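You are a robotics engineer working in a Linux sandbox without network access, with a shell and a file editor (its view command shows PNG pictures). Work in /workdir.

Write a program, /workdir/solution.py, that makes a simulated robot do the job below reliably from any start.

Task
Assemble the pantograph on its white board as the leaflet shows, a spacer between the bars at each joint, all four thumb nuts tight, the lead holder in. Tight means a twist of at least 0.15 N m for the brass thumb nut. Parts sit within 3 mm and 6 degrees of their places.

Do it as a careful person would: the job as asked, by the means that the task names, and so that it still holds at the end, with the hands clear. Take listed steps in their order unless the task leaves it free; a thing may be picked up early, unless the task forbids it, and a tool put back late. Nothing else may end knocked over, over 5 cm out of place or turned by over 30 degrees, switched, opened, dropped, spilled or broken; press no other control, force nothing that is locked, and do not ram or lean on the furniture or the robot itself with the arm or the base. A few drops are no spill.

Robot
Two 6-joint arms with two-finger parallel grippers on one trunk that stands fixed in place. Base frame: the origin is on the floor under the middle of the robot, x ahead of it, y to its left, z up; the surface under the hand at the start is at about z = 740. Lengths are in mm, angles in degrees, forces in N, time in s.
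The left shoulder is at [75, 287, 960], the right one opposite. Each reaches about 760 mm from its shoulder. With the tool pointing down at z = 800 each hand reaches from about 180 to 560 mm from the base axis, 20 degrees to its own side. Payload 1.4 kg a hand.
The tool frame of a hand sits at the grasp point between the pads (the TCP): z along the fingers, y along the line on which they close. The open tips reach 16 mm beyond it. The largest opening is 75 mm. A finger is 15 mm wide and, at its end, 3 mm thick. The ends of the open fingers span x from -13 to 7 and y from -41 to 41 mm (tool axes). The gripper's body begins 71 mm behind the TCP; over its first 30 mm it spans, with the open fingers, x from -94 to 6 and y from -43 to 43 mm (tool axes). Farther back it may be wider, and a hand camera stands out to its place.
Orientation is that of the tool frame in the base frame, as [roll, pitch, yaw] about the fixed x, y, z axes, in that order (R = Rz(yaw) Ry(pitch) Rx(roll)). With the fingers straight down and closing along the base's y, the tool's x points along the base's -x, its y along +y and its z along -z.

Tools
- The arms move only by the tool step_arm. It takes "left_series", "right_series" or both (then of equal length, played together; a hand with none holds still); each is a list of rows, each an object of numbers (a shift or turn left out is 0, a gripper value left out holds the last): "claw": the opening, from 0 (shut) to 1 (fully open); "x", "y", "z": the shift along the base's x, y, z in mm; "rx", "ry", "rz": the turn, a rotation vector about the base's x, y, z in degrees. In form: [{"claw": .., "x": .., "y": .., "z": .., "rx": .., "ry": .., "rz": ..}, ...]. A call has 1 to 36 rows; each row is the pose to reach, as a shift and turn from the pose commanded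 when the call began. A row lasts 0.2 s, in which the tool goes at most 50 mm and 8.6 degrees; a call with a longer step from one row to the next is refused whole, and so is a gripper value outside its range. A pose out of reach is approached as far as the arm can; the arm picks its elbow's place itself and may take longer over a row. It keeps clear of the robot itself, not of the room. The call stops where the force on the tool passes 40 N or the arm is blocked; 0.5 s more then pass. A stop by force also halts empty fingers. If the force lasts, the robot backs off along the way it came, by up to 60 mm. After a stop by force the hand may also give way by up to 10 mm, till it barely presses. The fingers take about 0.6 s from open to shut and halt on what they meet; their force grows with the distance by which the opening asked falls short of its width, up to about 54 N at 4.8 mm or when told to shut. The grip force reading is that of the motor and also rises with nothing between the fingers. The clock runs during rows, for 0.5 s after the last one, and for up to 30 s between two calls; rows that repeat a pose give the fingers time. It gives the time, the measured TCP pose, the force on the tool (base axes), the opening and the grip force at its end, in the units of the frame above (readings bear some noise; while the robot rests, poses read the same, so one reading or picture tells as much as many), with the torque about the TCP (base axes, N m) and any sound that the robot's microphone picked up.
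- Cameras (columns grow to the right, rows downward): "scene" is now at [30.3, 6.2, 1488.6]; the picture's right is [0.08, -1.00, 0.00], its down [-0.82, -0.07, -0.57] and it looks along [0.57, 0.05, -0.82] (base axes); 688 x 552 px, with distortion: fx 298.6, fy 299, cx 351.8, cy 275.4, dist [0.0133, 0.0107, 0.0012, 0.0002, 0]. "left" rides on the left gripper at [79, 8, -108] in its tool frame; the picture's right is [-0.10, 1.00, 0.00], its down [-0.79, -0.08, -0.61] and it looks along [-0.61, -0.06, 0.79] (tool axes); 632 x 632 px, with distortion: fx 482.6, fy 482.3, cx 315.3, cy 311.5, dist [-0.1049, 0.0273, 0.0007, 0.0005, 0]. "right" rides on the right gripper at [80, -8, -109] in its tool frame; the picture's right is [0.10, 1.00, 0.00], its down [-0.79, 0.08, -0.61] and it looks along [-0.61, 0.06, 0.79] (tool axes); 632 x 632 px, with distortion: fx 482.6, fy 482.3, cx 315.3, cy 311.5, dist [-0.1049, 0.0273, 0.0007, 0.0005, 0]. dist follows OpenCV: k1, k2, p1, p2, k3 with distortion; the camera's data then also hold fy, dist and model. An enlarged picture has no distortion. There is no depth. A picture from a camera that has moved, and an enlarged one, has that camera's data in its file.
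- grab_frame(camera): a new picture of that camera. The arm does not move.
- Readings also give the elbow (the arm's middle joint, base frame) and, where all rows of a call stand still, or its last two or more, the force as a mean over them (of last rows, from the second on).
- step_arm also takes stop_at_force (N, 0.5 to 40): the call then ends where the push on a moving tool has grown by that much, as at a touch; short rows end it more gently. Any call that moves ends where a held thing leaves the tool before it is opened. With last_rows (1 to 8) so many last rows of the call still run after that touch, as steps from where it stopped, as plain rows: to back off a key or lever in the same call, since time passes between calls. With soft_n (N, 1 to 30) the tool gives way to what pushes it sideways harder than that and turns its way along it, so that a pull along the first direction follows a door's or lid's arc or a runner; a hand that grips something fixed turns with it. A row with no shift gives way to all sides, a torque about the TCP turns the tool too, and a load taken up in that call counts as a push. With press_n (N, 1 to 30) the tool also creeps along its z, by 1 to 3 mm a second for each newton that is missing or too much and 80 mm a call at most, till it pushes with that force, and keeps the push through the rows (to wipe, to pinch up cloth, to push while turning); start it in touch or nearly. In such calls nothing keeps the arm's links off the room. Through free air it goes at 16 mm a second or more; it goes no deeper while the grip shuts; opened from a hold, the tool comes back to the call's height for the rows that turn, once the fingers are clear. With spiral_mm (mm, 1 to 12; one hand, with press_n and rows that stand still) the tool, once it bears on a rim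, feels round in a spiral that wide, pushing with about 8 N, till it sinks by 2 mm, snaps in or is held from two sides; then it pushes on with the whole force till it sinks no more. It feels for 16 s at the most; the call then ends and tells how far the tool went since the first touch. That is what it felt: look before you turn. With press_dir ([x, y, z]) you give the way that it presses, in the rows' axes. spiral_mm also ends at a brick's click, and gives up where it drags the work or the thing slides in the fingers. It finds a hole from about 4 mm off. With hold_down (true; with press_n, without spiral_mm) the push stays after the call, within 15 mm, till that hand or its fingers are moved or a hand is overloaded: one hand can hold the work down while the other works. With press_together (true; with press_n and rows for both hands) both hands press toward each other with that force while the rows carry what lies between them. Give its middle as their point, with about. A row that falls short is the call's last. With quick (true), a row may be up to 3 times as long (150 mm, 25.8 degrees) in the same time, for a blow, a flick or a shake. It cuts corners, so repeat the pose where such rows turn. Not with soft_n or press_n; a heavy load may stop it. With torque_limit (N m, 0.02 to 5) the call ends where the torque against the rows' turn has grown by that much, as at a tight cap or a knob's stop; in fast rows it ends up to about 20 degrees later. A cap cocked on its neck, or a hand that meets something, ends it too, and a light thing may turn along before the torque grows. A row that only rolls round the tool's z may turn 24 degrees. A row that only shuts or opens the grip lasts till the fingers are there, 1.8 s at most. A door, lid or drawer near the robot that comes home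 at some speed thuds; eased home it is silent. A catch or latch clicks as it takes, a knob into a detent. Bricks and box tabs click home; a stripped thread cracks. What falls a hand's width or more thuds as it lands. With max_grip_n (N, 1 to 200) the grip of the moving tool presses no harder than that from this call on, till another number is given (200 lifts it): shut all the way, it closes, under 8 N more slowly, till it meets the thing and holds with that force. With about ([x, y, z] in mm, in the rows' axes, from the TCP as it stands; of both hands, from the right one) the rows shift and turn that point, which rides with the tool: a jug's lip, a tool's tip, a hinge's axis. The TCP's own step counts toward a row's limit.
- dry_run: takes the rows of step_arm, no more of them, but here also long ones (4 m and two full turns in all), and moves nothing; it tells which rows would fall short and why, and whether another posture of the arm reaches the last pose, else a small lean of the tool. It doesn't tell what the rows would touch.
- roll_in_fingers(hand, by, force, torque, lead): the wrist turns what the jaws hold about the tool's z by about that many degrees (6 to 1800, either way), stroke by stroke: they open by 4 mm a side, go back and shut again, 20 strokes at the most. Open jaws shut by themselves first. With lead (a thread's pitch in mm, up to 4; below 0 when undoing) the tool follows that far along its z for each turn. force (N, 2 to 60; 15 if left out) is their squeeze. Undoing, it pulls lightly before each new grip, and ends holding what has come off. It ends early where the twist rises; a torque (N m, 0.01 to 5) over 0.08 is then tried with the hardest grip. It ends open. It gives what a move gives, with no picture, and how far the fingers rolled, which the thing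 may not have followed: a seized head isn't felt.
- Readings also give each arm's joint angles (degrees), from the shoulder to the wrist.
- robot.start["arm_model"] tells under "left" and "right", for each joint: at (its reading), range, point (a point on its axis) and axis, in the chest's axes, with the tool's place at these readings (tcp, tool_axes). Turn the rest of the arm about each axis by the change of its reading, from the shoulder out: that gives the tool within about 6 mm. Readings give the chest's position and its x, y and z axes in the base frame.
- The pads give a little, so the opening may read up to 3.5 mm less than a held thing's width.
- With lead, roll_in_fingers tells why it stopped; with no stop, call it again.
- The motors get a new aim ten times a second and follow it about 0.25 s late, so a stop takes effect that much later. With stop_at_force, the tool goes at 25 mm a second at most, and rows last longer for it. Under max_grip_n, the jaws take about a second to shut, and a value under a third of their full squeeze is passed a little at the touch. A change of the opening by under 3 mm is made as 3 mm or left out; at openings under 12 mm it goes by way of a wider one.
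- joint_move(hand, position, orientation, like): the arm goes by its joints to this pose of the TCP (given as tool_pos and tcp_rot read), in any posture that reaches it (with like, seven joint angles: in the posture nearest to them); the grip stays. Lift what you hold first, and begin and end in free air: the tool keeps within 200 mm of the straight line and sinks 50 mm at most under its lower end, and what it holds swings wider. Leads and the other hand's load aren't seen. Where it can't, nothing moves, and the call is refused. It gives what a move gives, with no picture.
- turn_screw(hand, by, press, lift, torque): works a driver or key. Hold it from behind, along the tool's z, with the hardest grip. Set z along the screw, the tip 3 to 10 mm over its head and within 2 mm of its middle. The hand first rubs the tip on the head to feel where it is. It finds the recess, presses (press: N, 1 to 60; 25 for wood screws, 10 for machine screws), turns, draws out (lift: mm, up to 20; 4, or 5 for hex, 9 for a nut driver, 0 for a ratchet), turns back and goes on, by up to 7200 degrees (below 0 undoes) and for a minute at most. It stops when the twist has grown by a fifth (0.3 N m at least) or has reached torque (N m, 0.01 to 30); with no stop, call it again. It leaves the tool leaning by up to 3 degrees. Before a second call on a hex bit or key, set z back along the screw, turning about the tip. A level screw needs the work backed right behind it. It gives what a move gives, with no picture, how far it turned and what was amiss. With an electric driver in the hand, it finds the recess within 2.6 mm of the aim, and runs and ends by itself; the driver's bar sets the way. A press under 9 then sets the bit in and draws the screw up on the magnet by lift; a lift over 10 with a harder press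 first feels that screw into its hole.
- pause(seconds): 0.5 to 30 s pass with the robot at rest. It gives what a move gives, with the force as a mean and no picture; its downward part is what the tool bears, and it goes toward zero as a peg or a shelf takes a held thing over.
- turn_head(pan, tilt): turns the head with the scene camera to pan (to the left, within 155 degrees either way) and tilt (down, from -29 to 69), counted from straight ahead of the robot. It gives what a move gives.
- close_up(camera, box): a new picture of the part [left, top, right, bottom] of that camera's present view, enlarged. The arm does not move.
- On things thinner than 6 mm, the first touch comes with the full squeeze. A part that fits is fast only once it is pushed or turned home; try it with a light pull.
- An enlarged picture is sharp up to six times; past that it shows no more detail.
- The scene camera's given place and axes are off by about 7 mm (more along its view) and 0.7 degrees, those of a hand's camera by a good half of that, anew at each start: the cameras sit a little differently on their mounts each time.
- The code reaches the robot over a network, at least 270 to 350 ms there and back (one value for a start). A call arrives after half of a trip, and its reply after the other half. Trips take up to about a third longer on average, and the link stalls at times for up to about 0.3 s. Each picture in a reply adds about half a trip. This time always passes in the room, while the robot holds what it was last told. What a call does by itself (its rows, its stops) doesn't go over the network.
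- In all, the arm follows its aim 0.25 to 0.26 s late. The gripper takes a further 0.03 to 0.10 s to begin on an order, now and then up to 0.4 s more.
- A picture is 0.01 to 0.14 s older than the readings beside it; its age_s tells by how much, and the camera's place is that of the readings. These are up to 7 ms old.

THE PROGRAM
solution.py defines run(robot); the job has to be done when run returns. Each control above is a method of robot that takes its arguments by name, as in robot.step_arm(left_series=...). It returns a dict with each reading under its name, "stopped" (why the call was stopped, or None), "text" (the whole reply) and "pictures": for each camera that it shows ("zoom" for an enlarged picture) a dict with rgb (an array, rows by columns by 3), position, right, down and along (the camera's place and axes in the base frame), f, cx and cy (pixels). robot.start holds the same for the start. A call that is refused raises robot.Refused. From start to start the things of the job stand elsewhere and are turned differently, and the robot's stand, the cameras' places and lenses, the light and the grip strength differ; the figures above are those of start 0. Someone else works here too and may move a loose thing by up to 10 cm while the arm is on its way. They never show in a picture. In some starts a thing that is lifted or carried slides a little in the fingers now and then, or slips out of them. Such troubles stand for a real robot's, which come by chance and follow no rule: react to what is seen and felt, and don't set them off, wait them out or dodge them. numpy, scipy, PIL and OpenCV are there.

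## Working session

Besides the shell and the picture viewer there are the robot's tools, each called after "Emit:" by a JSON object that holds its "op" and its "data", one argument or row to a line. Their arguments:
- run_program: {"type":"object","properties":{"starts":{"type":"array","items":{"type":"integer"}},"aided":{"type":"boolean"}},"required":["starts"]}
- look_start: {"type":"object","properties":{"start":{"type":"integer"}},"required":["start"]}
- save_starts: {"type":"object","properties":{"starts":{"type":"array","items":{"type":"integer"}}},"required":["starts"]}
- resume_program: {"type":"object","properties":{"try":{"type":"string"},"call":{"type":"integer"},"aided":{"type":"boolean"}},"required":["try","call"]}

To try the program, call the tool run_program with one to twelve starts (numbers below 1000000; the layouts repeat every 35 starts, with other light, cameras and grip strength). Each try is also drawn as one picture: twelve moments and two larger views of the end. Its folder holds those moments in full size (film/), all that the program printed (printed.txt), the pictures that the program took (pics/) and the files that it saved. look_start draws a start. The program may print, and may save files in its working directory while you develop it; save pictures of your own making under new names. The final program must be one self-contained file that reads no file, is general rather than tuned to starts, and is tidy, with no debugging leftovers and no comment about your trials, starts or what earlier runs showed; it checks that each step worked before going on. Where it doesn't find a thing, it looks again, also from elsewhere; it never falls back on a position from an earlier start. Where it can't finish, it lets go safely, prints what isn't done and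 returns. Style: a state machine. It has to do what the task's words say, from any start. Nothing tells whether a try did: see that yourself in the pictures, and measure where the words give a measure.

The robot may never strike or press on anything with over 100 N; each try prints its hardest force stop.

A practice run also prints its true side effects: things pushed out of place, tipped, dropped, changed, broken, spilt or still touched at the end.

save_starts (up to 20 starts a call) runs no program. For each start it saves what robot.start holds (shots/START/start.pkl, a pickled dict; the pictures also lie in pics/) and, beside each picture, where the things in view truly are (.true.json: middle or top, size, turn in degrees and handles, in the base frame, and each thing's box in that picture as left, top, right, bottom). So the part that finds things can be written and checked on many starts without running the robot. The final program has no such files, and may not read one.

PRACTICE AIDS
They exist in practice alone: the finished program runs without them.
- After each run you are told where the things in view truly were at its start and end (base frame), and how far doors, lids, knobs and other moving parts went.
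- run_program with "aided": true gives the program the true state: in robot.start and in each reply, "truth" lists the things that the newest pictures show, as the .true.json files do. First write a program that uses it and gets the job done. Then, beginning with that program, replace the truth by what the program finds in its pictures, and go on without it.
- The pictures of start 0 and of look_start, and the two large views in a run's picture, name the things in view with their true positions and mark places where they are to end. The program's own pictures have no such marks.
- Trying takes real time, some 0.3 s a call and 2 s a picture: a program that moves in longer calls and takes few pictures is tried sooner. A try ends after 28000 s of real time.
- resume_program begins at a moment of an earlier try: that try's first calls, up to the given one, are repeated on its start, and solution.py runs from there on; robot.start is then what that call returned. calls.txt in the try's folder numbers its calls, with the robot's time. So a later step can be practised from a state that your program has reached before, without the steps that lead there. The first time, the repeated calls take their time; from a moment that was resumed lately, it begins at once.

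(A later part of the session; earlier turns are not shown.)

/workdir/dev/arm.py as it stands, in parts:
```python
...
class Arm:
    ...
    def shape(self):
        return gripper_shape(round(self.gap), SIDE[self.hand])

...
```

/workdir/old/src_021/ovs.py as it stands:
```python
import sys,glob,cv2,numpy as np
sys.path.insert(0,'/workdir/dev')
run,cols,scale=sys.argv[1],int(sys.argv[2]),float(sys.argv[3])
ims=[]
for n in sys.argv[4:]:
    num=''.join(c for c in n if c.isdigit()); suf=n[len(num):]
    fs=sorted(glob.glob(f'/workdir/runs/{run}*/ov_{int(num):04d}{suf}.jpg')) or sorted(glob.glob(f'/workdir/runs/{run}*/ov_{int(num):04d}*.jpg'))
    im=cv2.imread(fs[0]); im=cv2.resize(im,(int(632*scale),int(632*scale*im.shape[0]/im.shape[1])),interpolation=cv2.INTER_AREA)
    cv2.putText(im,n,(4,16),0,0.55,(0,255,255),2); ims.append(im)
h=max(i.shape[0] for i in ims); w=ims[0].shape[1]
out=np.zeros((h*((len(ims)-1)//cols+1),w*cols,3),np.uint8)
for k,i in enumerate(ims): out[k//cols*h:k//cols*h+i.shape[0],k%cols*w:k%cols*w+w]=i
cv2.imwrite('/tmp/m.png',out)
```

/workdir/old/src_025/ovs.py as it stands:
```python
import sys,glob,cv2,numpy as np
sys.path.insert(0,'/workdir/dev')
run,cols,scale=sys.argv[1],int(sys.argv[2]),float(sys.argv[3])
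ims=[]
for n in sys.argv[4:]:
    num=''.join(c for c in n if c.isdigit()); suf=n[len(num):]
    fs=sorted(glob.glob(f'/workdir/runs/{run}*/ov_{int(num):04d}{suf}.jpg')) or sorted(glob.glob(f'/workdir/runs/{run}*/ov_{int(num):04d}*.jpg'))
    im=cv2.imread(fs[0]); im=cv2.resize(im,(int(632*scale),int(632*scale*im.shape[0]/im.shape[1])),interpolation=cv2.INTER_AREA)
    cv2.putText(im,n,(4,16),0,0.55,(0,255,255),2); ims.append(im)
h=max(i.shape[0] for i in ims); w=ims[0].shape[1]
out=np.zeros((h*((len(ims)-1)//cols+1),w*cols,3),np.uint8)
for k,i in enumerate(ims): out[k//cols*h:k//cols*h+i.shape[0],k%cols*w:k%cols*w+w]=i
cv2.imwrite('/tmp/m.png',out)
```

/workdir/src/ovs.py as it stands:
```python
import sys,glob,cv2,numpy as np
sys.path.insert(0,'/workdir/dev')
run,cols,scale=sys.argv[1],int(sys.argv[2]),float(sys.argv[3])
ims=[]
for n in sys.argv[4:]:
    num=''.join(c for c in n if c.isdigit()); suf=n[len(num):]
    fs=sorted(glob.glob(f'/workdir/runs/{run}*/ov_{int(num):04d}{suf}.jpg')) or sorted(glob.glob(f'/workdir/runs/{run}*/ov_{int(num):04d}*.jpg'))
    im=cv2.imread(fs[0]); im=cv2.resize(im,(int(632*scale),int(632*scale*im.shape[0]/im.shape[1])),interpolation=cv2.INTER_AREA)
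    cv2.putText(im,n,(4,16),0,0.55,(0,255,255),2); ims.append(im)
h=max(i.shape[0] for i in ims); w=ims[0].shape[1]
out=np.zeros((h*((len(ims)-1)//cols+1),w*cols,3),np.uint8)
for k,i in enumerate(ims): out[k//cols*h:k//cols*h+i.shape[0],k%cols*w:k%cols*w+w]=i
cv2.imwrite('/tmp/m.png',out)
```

View /tmp/m.png

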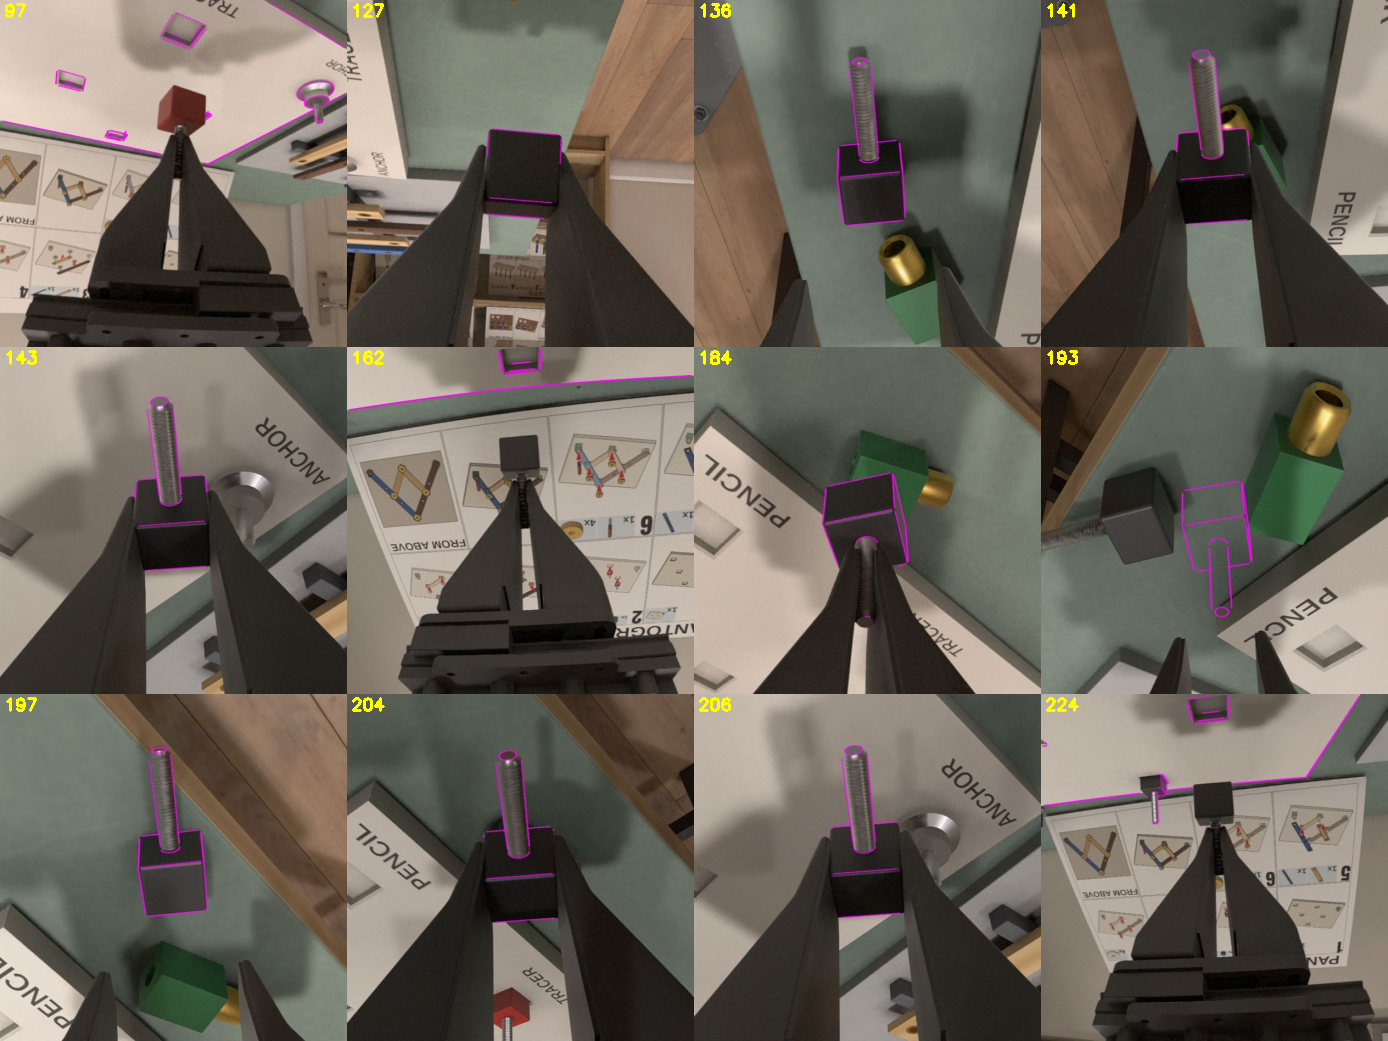

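```bash
cd /workdir/runs/025_start70; ls film; cat printed.txt; python3 - <<'E'
import cv2,glob,numpy as np
fs=sorted(glob.glob('film/*'))
ims=[cv2.imread(f) for f in fs]
print([i.shape for i in ims])
sel=[ims[k] for k in (5,6,7,8)]
h,w=sel[0].shape[:2]
crop=[cv2.resize(i[int(h*.3):int(h*.75),int(w*.25):int(w*.75)],None,fx=2,fy=2,interpolation=cv2.INTER_CUBIC) for i in sel]
cv2.imwrite('/tmp/m.png',np.vstack([np.hstack(crop[:2]),np.hstack(crop[2:])]))
E
```

```text
00_0s.png
01_58s.png
02_102s.png
03_135s.png
04_169s.png
05_242s.png
06_309s.png
07_434s.png
08_546s.png
09_649s.png
10_768s.png
11_774s.png
seek: no black pivot is to be found that can be taken to its place
fetch: the black pivot is not where it was
seek: no black pivot is to be found that can be taken to its place
fetch: the black pivot is not where it was
survey: a mat is not to be seen
survey: a mat is not to be seen
survey: a mat is not to be seen
survey: a mat is not to be seen
[(400, 640, 3), (400, 640, 3), (400, 640, 3), (400, 640, 3), (400, 640, 3), (400, 640, 3), (400, 640, 3), (400, 640, 3), (400, 640, 3), (400, 640, 3), (400, 640, 3), (400, 640, 3)]
```

View /tmp/m.png

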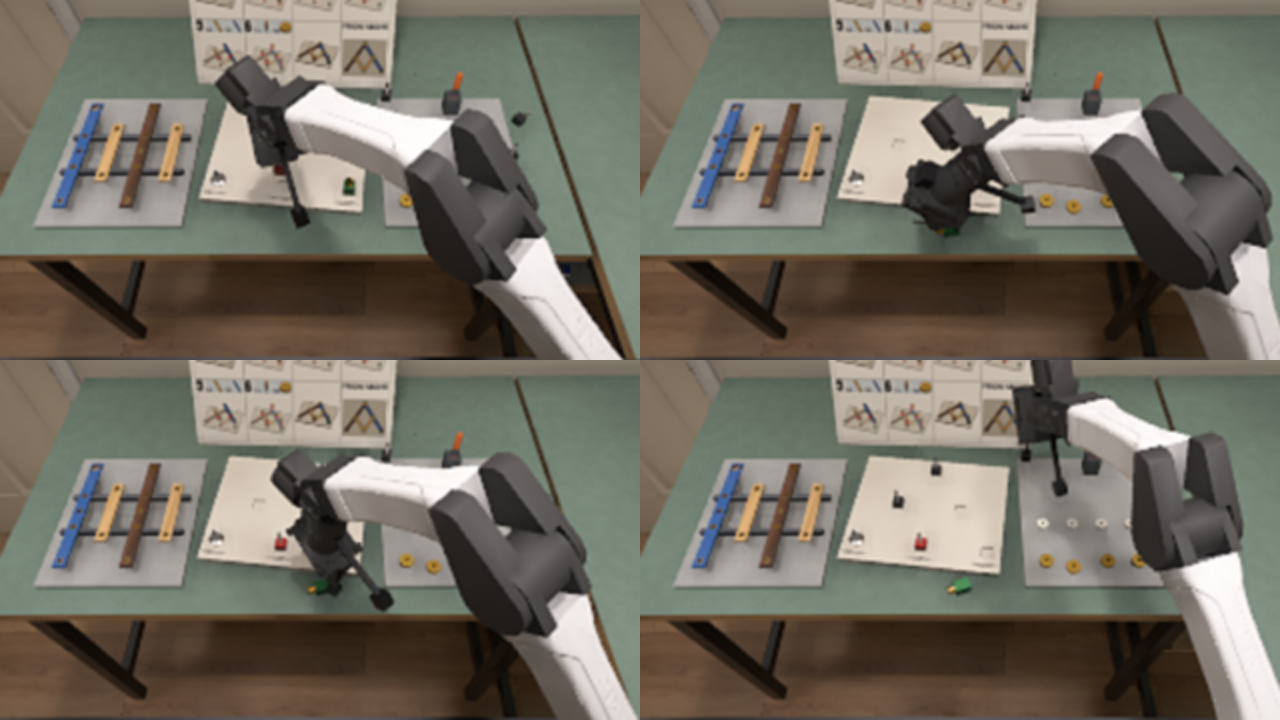

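```bash
cd /workdir/runs; awk -F'[][ ]' '$2>=484 && $2<=530' 025_start86/log.txt | grep -v "line\|step\| board" | cut -c1-200; awk '$1>=486 && $1<=510' 025_start86/raw.txt | grep step_arm | cut -c1-170; echo; awk -F'[][ ]' '$2>=225 && $2<=311' 025_start97/log.txt | grep -v "line\|step\| board" | cut -c1-220
```

```text
[486 956s] == CHECK real 2124 cpu 212
[487 956s] mounted spacer [-0.2  1.2  0.6 -0.1 -0.2  0. ] 0.91 203 truth [526.0, -60.0, 776.0] tilt 0 yaw -104.0 d [-0.2  2.   0.6] mytilt 0.2
[487 956s] == CHOOSE real 2126 cpu 212
[487 956s] == FETCH real 2126 cpu 212
[487 956s] FETCH spacer on the tracer joint right cost 0.61 at [ 485.8 -341.2  760. ] lean 10.04 width 20 skew 0 slack 0.0 roll -0.0
[489 961s] loose spacer [-2.6 -0.3  0.1  0.   0.   0. ] 0.99 235 truth [478.0, -335.0, 759.0] tilt 0 yaw -90.0 d [-3.6  2.   0.2] mytilt 0.0
[491 966s]    settle [ 2.1 -0.4  4.3  0.2 -0.5 -0.5]
[493 968s] gripped 0.0 [ 0.4 -1.5  2.8 -0.1 -0.3  0.1]
[494 970s] TROUBLE FETCH the fingers missed the spacer
[494 970s] == RECOVER real 2142 cpu 213
[494 970s] == SURVEY real 2142 cpu 213
[500 974s]   seen spacer 0.86 [ 482.3 -322.7  752. ] 0.05 -0.05 False
[500 974s]   seen spacer 0.44 [611.6 386.4 770. ] 0.03 0.04 False
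[500 974s] == CHOOSE real 2163 cpu 216
[500 974s] == FETCH real 2164 cpu 216
[500 974s] FETCH spacer on the tracer joint right cost 0.9 at [ 482.3 -322.7  752. ] lean 10.05 width 20 skew 0 slack 0.0 roll 0.0
[502 985s] loose spacer [-1.9  1.6 -0.6  0.  -0.  -0. ] 0.91 234 truth [475.0, -316.0, 751.0] tilt 0 yaw -89.0 d [-3.   1.9 -0.6] mytilt 0.0
[504 990s]    settle [ 3.  -0.   4.1 -0.2 -0.4 -0.1]
[508 995s] gripped 0.0 [ 1.7  0.6  4.4  0.  -0.3 -0.1]
[509 996s] TROUBLE FETCH the fingers missed the spacer
[509 996s] == RECOVER real 2183 cpu 217
[509 996s] == SURVEY real 2183 cpu 217
[515 1001s] == CHOOSE real 2196 cpu 219
[515 1001s] == FETCH real 2196 cpu 219
[515 1001s] FETCH spacer on the tracer joint right cost 0.81 at [ 482.3 -322.7  752. ] lean 0.05 width 20 skew 0 slack 0.0 roll 0.0
[517 1012s] loose spacer [-2.7  2.  -0.5  0.  -0.  -0. ] 0.88 233 truth [474.0, -317.0, 751.0] tilt 0 yaw -91.0 d [-2.7  3.3 -0.4] mytilt 0.0
[519 1016s]    settle [ 1.9 -1.   4.2 -0.4 -0.6 -0.1]
[520 1017s]    settle [ 1.2 -0.   2.1 -0.1 -0.1 -0.1]
[524 1023s] gripped 18.4 [-0.   0.5  3.  -0.   0.1 -0. ]
[526 1024s] load spacer [-1.   0.  -0.  -0.   0.1  0. ] 0.71 150 truth [475.0, -317.0, 810.0] tilt 0 yaw -91.0 d [-2.3  2.2 -0.5] mytilt 0.2
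[526 1024s] == CARRY real 2213 cpu 220
[526 1024s] CARRY True [442.   -3.9 784. ] lean 0.11
[528 1033s] load spacer [-0.1 -0.   0.2 -0.   0.1  0. ] 0.65 150 truth [442.0, 0.0, 817.0] tilt 1 yaw 108.0 d [-0.9  2.2 -0.2] mytilt 0.7
[528 1033s] == INSERT real 2223 cpu 221
486 956.2 step_arm {'right_series': 3} [521.7, -51.7, 836.1] [-178.9, 24.1, -161.5] [2.2, 1.1, 0.4] [0.01, 0.02, -0.03] 32.4 0.1
488 961.1 step_arm {'right_series': 13} [483.0, -334.2, 827.4] [-177.4, 13.3, 178.6] [0.7, -0.6, -0.6] [-0.01, 0.01, -0.04] 32.4 0.0
490 963.2 step_arm {'right_series': 2} [480.1, -335.7, 828.0] [-177.4, 13.2, 178.6] [2.1, -0.8, -0.6] [-0.01, -0.02, 0.02] 32.4 0.1
491 965.5 step_arm {'right_series': 7} [480.8, -335.9, 781.1] [-177.4, 13.5, 178.6] [-1.3, 0.8, 0.8] [0.03, -0.01, 0.0] 32.4 0.1
492 966.9 step_arm {'right_series': 2} [479.9, -335.8, 778.2] [-177.3, 13.1, 179.0] [0.2, -0.4, 0.9] [-0.03, 0.03, 0.01] 32.4 0.0
493 968.2 step_arm {'right_series': 1} [479.1, -337.0, 779.6] [-177.1, 13.2, 179.2] [-1.4, 0.4, 1.6] [-0.06, 0.01, 0.01] 0.0 40.6
494 969.6 step_arm {'right_series': 1} [479.1, -336.6, 779.5] [-177.5, 13.2, 179.2] [-0.8, 1.3, 2.2] [-0.01, 0.03, 0.0] 32.0 0.0
495 974.5 step_arm {'right_series': 19} [169.0, -528.2, 982.7] [-177.2, 14.0, 117.1] [0.9, -1.3, 0.9] [0.01, 0.03, 0.01] 32.0 0.0
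501 985.2 step_arm {'right_series': 18} [481.6, -317.1, 828.0] [177.0, 13.5, 98.2] [-2.0, 0.9, 0.2] [0.03, 0.01, 0.0] 32.0 0.1
503 987.2 step_arm {'right_series': 2} [480.8, -315.7, 827.8] [177.1, 13.5, 98.2] [2.1, -0.8, -0.9] [-0.01, -0.01, 0.01] 32.0 0.1
504 989.7 step_arm {'right_series': 8} [480.3, -314.8, 771.5] [177.0, 13.5, 98.2] [-0.4, -0.2, 0.4] [0.02, 0.04, 0.02] 32.0 0.1
505 991.0 step_arm {'right_series': 2} [478.2, -315.0, 768.6] [177.1, 13.4, 98.2] [1.3, 0.0, 1.2] [0.01, 0.03, -0.04] 32.0 0.0
506 992.5 step_arm {'right_series': 3} [478.0, -314.1, 767.2] [177.1, 13.4, 98.2] [-0.6, -1.0, 3.4] [0.01, 0.09, 0.04] 32.0 0.1
507 993.8 step_arm {'right_series': 2} [477.5, -314.5, 770.4] [177.2, 13.4, 98.2] [-0.8, -0.2, -1.2] [0.03, 0.03, 0.02] 32.0 0.1
508 995.1 step_arm {'right_series': 1} [478.9, -314.2, 771.7] [177.1, 13.3, 98.2] [-0.2, -0.2, -0.2] [0.02, 0.01, 0.0] 0.0 46.0
509 996.4 step_arm {'right_series': 1} [478.8, -314.2, 771.9] [177.0, 13.6, 98.2] [1.0, 1.1, 0.1] [0.04, -0.01, 0.01] 32.0 0.0
510 1001.4 step_arm {'right_series': 20} [169.7, -530.5, 981.5] [-177.1, 14.0, 116.9] [0.6, 0.4, -0.6] [-0.03, 0.02, -0.03] 32.0 0.0

[225 513s] load red tracer pivot [-0.2 -0.1  0.7  0.  -0.1  0. ] 0.73 284 truth [398.0, 85.0, 828.0] tilt 2 yaw 5.0 d [-0.7  2.1 -2. ] mytilt 0.1
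[225 513s] == INSERT real 1124 cpu 137
[239 536s]   pressed [ 1.6  2.1 -1.5 -0.1  0.1  0.4] F[0.8, -0.8, 3.9] T[0.03, -0.04, 0.02] gap 4.3
[242 540s] == CHECK real 1199 cpu 140
[243 540s] mounted red tracer pivot [ 0.7  0.3 -0.1 -0.4 -0.3  0.4] 0.72 344 truth [397.0, 87.0, 773.0] tilt 0 yaw 6.0 d [1.  0.8 0.4] mytilt 0.5
[243 540s] == CHOOSE real 1202 cpu 140
[243 540s] == FETCH real 1205 cpu 143
[243 540s] FETCH black pivot in the right pocket right cost 12.77 at [ 672.8 -109.9  751.5] lean 40.08 width 20 skew 16 slack 3.0 roll -0.0
[246 556s] loose black pivot [ 4.5 -0.5 -3.   0.  -0.  -3.7] 0.79 366 truth [685.0, -121.0, 750.0] tilt 90 yaw -118.0 d [ 5.   3.3 -1.5] mytilt 89.9
[246 556s] == CHOOSE real 1225 cpu 143
[246 556s] == FETCH real 1228 cpu 146
[246 556s] FETCH black pivot in the right pocket right cost 15.24 at [ 677.3 -110.4  748.5] lean 40.04 width 47.0 skew -24 slack 3.0 roll -0.0
[248 562s] loose black pivot [ 4.5  2.8  0.4  0.  -0.   0.3] 0.75 406 truth [685.0, -121.0, 750.0] tilt 90 yaw -118.0 d [ 9.5  6.2 -1.1] mytilt 89.9
[250 566s]    settle [ 1.8  0.9  4.7  0.  -0.3 -0.3]
[251 567s]    settle [ 0.7  1.2 -0.4  0.1  0.1  0.1]
[253 570s] gripped 45.9 [-0.7  0.   0.   0.1  0.1  0.3]
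[255 573s] load black pivot [ 0.5 -0.1  0.4 -0.  -0.  -0. ] 0.2 356 truth [642.0, -134.0, 781.0] tilt 97 yaw -118.0 d [15.1  8.3  0.1] mytilt 94.0
[255 573s] TROUBLE FETCH the black pivot is not to be seen between the fingers
[255 573s] == RECOVER real 1253 cpu 147
[258 579s] TROUBLE RECOVER the right arm was stopped: stopped in row 3 (right hand): the force on the tool passed its limit at 40 N (the readings are from after the stop); the commanded pose is now the measured one
[258 579s] == RECOVER real 1263 cpu 147
[260 583s] TROUBLE RECOVER the right arm was stopped: stopped in row 3 (right hand): the force on the tool passed its limit at 40 N (the readings are from after the stop); the commanded pose is now the measured one
[260 583s] == RECOVER real 1272 cpu 147
[262 589s] TROUBLE RECOVER the right arm was stopped: stopped in row 9 (right hand): the force on the tool passed its limit at 40 N (the readings are from after the stop); the commanded pose is now the measured one
[262 589s] == RECOVER real 1286 cpu 147
[266 597s] == SURVEY real 1299 cpu 147
[272 605s]   seen black pivot 0.8 [ 672.7 -113.6  751.5] 89.93 -28.35 False
[272 605s] == CHOOSE real 1326 cpu 153
[272 605s] == SEEK real 1326 cpu 153
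[274 618s]   seen black pivot 0.65 [ 673.5 -114.8  750. ] 89.93 -30.41 False
[274 618s]   seen black pivot 0.45 [ 596.4 -245.8  774.5] 90.01 90.64 False
[274 618s]   seen black pivot 0.43 [499.5 -63.5 756.6] 58.94 -136.14 False
[274 618s]   seen black pivot 0.39 [472.1 -61.4 762.4] 75.07 -14.58 False
[274 618s]   seen black pivot 0.39 [ 480.  -133.6  769.6] 32.65 -95.89 False
[274 618s]   seen black pivot 0.38 [563.2 -59.9 755.9] 60.16 -138.61 False
[274 618s]   seen black pivot 0.36 [528.3 -60.9 756.2] 56.43 -44.81 False
[274 618s] == CHOOSE real 1349 cpu 163
[274 618s] == FETCH real 1353 cpu 166
[274 618s] FETCH black pivot in the right pocket right cost 14.72 at [ 673.5 -114.8  750. ] lean 40.03 width 47.0 skew -16 slack 3.0 roll -0.0
[276 634s] loose black pivot [ 6.4  6.5 -0.9 -0.  -0.1  1.9] 0.63 409 truth [685.0, -124.0, 750.0] tilt 90 yaw -119.0 d [ 5.7  5.7 -0.9] mytilt 89.9
[276 634s] == CHOOSE real 1368 cpu 166
[276 634s] == FETCH real 1374 cpu 169
[276 634s] FETCH black pivot in the right pocket right cost 15.82 at [ 679.8 -108.3  749.1] lean 40.01 width 47.0 skew -24 slack 3.0 roll -0.0
[278 640s] loose black pivot [ 1.7  0.6 -0.8 -0.  -0.  -0.1] 0.64 395 truth [685.0, -124.0, 750.0] tilt 90 yaw -119.0 d [ 7.4  6.3 -1.7] mytilt 89.8
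[280 644s]    settle [-3.4 -0.7  1.1 -0.1  0.   0.2]
[281 645s]    settle [ 0.4  0.3  3.3  0.1 -0.5  0.2]
[283 648s] gripped 45.8 [-0.3  0.8 -0.2  0.2 -0.1  0.1]
[285 651s] load black pivot [-0.3 -0.4  0.5  0.  -0.  -0.1] 0.21 353 truth [646.0, -136.0, 798.0] tilt 96 yaw -118.0 d [ 8.3  7.5 -2.4] mytilt 93.3
[285 651s] TROUBLE FETCH the black pivot is not to be seen between the fingers
[285 651s] == RECOVER real 1400 cpu 170
[289 660s] == SURVEY real 1413 cpu 170
[295 668s]   seen black pivot 0.77 [ 666.6 -112.5  759. ] 89.95 -28.27 False
[295 668s]   seen spacer 0.85 [ 485.2 -121.7  760. ] 0.05 0.01 False
[295 668s]   seen spacer 0.84 [ 484.7 -176.7  760. ] 0.03 0.02 False
[295 668s]   seen spacer 0.82 [ 484.2 -231.6  760. ] 0.06 -0.01 False
[295 668s]   seen spacer 0.79 [ 483.8 -286.6  760. ] 0.08 -0.05 False
[295 668s] == CHOOSE real 1443 cpu 176
[295 668s] == FETCH real 1446 cpu 178
[295 668s] FETCH black pivot in the right pocket right cost 13.49 at [ 666.6 -112.5  759. ] lean 44.05 width 20 skew 0 slack 0.0 roll 0.0
[297 686s] loose black pivot [10.3 -1.3  0.4  0.  -0.  -0.2] 0.36 338 truth [686.0, -125.0, 750.0] tilt 90 yaw -119.0 d [1.8 1.2 9.4] mytilt 89.9
[299 688s]   seen black pivot 0.55 [ 775.8 -420.3  750. ] 89.87 36.67 False
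[299 688s]   seen black pivot 0.53 [ 777.1 -421.9  750. ] 89.91 36.33 False
[299 688s]   seen black pivot 0.5 [ 732.4 -366.9  750. ] 90.01 -52.41 False
[299 688s]   seen black pivot 0.5 [ 731.3 -365.6  750. ] 90.0 -52.29 False
[299 688s]   seen black pivot 0.43 [ 621.4 -204.1  766. ] 73.08 76.14 False
[299 688s]   seen black pivot 0.35 [ 629.4 -205.8  761.5] 0.06 2.41 False
[299 688s]   seen black pivot 0.29 [603.9 -99.4 765.8] 58.87 -135.52 False
[299 688s] TROUBLE FETCH the black pivot is not where it was
[299 688s] == RECOVER real 1485 cpu 193
[299 688s] == SURVEY real 1485 cpu 193
[305 710s]   seen black pivot 0.75 [ 666.5 -112.5  759. ] 89.97 -28.05 False
[305 710s] == CHOOSE real 1526 cpu 199
[305 710s] == SEEK real 1526 cpu 199
[307 724s]   seen black pivot 0.58 [ 673.4 -116.   752. ] 90.0 77.23 False
[307 724s]   seen black pivot 0.39 [ 604.6 -209.4  761. ] 90.01 -84.75 False
[307 724s]   seen black pivot 0.38 [ 599.8 -210.2  771.3] 78.39 -98.95 False
[307 724s]   seen black pivot 0.37 [533.1 -57.3 758.2] 71.83 -165.56 False
[307 724s]   seen black pivot 0.33 [596.6 -49.4 757.6] 74.57 -165.25 False
[307 724s]   seen black pivot 0.31 [ 718.4 -125.4  772.5] 40.05 -147.1 False
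[307 724s]   seen black pivot 0.31 [ 481.5 -131.4  770. ] 0.04 18.82 False
[307 724s] == CHOOSE real 1560 cpu 211
[307 724s] == FETCH real 1566 cpu 214
[307 724s] FETCH black pivot in the right pocket right cost 13.97 at [ 673.4 -116.   752. ] lean 48.03 width 47.0 skew 8 slack 3.0 roll 0.0
[309 743s] loose black pivot [ 4.4  6.1  1.6 -0.   0.   8.5] 0.46 358 truth [686.0, -125.0, 750.0] tilt 90 yaw -119.0 d [-9.1 26.5  3.6] mytilt 90.0
[311 746s] TROUBLE FETCH the black pivot is not where it was
[311 746s] == RECOVER real 1589 cpu 215
[311 746s] STOPPED
[311 746s] END ['black pivot in the right pocket', 'long brown bar from anchor to top', 'short pale bar from tracer to right', 'spacer on the top joint', 'spacer on the left joint', 'spacer on the right joint', 'spacer o
```

```bash
cd /workdir; python3 src/ovs.py 025_start97 3 0.7 246 248 255 274 285 297; awk '$1>=244 && $1<=266' runs/025_start97/raw.txt | grep step_arm | cut -c1-170
```

```text
244 548.8 step_arm {'left_series': 23} [174.7, 525.1, 977.8] [178.3, 10.5, -120.3] [0.5, -0.1, -0.5] [-0.01, -0.04, -0.02] 18.2 0.1
245 555.7 step_arm {'right_series': 30} [668.3, -105.5, 831.2] [-179.6, 43.4, 171.6] [-3.4, -1.4, -0.5] [0.04, -0.04, 0.04] 32.3 0.0
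247 561.9 step_arm {'right_series': 10} [684.6, -117.4, 829.5] [-175.8, 42.0, -140.1] [0.0, -0.5, -0.7] [-0.03, 0.0, -0.05] 59.4 0.0
249 564.1 step_arm {'right_series': 3} [658.4, -121.5, 777.3] [179.4, 34.2, -142.8] [-2.0, -1.4, 0.2] [0.09, -0.02, -0.02] 59.4 0.0
250 566.2 step_arm {'right_series': 6} [690.6, -114.1, 770.0] [-175.6, 42.2, -139.7] [0.0, 0.2, 1.4] [0.0, 0.02, -0.01] 59.4 0.2
251 567.4 step_arm {'right_series': 2} [689.5, -113.8, 764.7] [-176.0, 41.9, -139.6] [-7.0, -1.3, 1.6] [0.02, -0.02, 0.0] 59.4 0.0
252 568.6 step_arm {'right_series': 2} [688.2, -115.0, 764.9] [-176.2, 41.9, -139.6] [5.3, 0.9, 1.6] [0.03, 0.12, 0.05] 59.4 0.1
253 570.4 step_arm {'right_series': 1} [688.2, -115.0, 765.1] [-176.0, 41.9, -139.4] [-3.6, -1.8, 1.7] [-0.03, -0.06, 0.01] 45.9 53.7
254 573.0 step_arm {'right_series': 8} [652.7, -125.7, 797.4] [178.9, 33.1, -142.6] [-14.8, -3.4, -2.7] [0.02, -0.01, 0.0] 45.9 54.1
256 575.2 step_arm {'right_series': 3} [621.0, -134.0, 782.7] [175.6, 25.5, -144.3] [2.1, 0.2, -1.0] [-0.02, 0.02, 0.03] 45.9 54.1
257 577.7 step_arm {'right_series': 8} [650.7, -125.6, 794.3] [179.0, 32.5, -142.5] [-25.7, -6.9, -2.9] [0.03, -0.01, -0.03] 45.9 53.9
258 579.0 step_arm {'right_series': 10} [641.3, -128.3, 776.3] [177.7, 29.9, -143.2] [-18.5, -5.7, 3.2] [-0.09, -0.03, 0.0] 45.9 53.7
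259 581.6 step_arm {'right_series': 6} [599.1, -140.0, 787.3] [173.7, 20.9, -145.0] [-3.9, -1.4, 0.3] [0.03, -0.01, 0.02] 45.9 54.1
260 583.0 step_arm {'right_series': 9} [587.4, -142.4, 777.6] [172.5, 17.6, -145.2] [-2.0, -0.7, -0.6] [0.02, 0.03, 0.05] 45.9 54.5
261 585.3 step_arm {'right_series': 7} [538.6, -154.5, 792.5] [168.6, 7.1, -146.0] [-0.9, 0.4, -0.5] [-0.01, -0.01, -0.01] 45.9 54.2
262 588.7 step_arm {'right_series': 11} [623.8, -132.6, 771.7] [175.7, 26.0, -144.4] [1.1, 0.2, -2.4] [-0.04, 0.07, -0.01] 45.8 53.8
263 590.4 step_arm {'right_series': 4} [584.7, -141.8, 784.8] [172.5, 18.3, -145.4] [5.4, 1.1, -0.1] [-0.01, -0.04, 0.01] 45.8 54.0
264 593.1 step_arm {'right_series': 9} [651.3, -125.5, 806.3] [179.9, 33.9, -142.1] [-3.3, -1.2, -0.4] [0.0, -0.03, -0.01] 45.8 53.8
265 595.9 step_arm {'right_series': 10} [685.0, -116.4, 765.2] [-175.7, 41.9, -139.3] [6.7, 1.3, 1.9] [-0.06, 0.1, -0.01] 45.8 54.1
266 597.2 step_arm {'right_series': 1} [685.0, -116.3, 765.2] [-175.7, 42.0, -139.3] [-2.1, -0.3, 0.1] [0.01, 0.0, -0.01] 58.9 0.1
```

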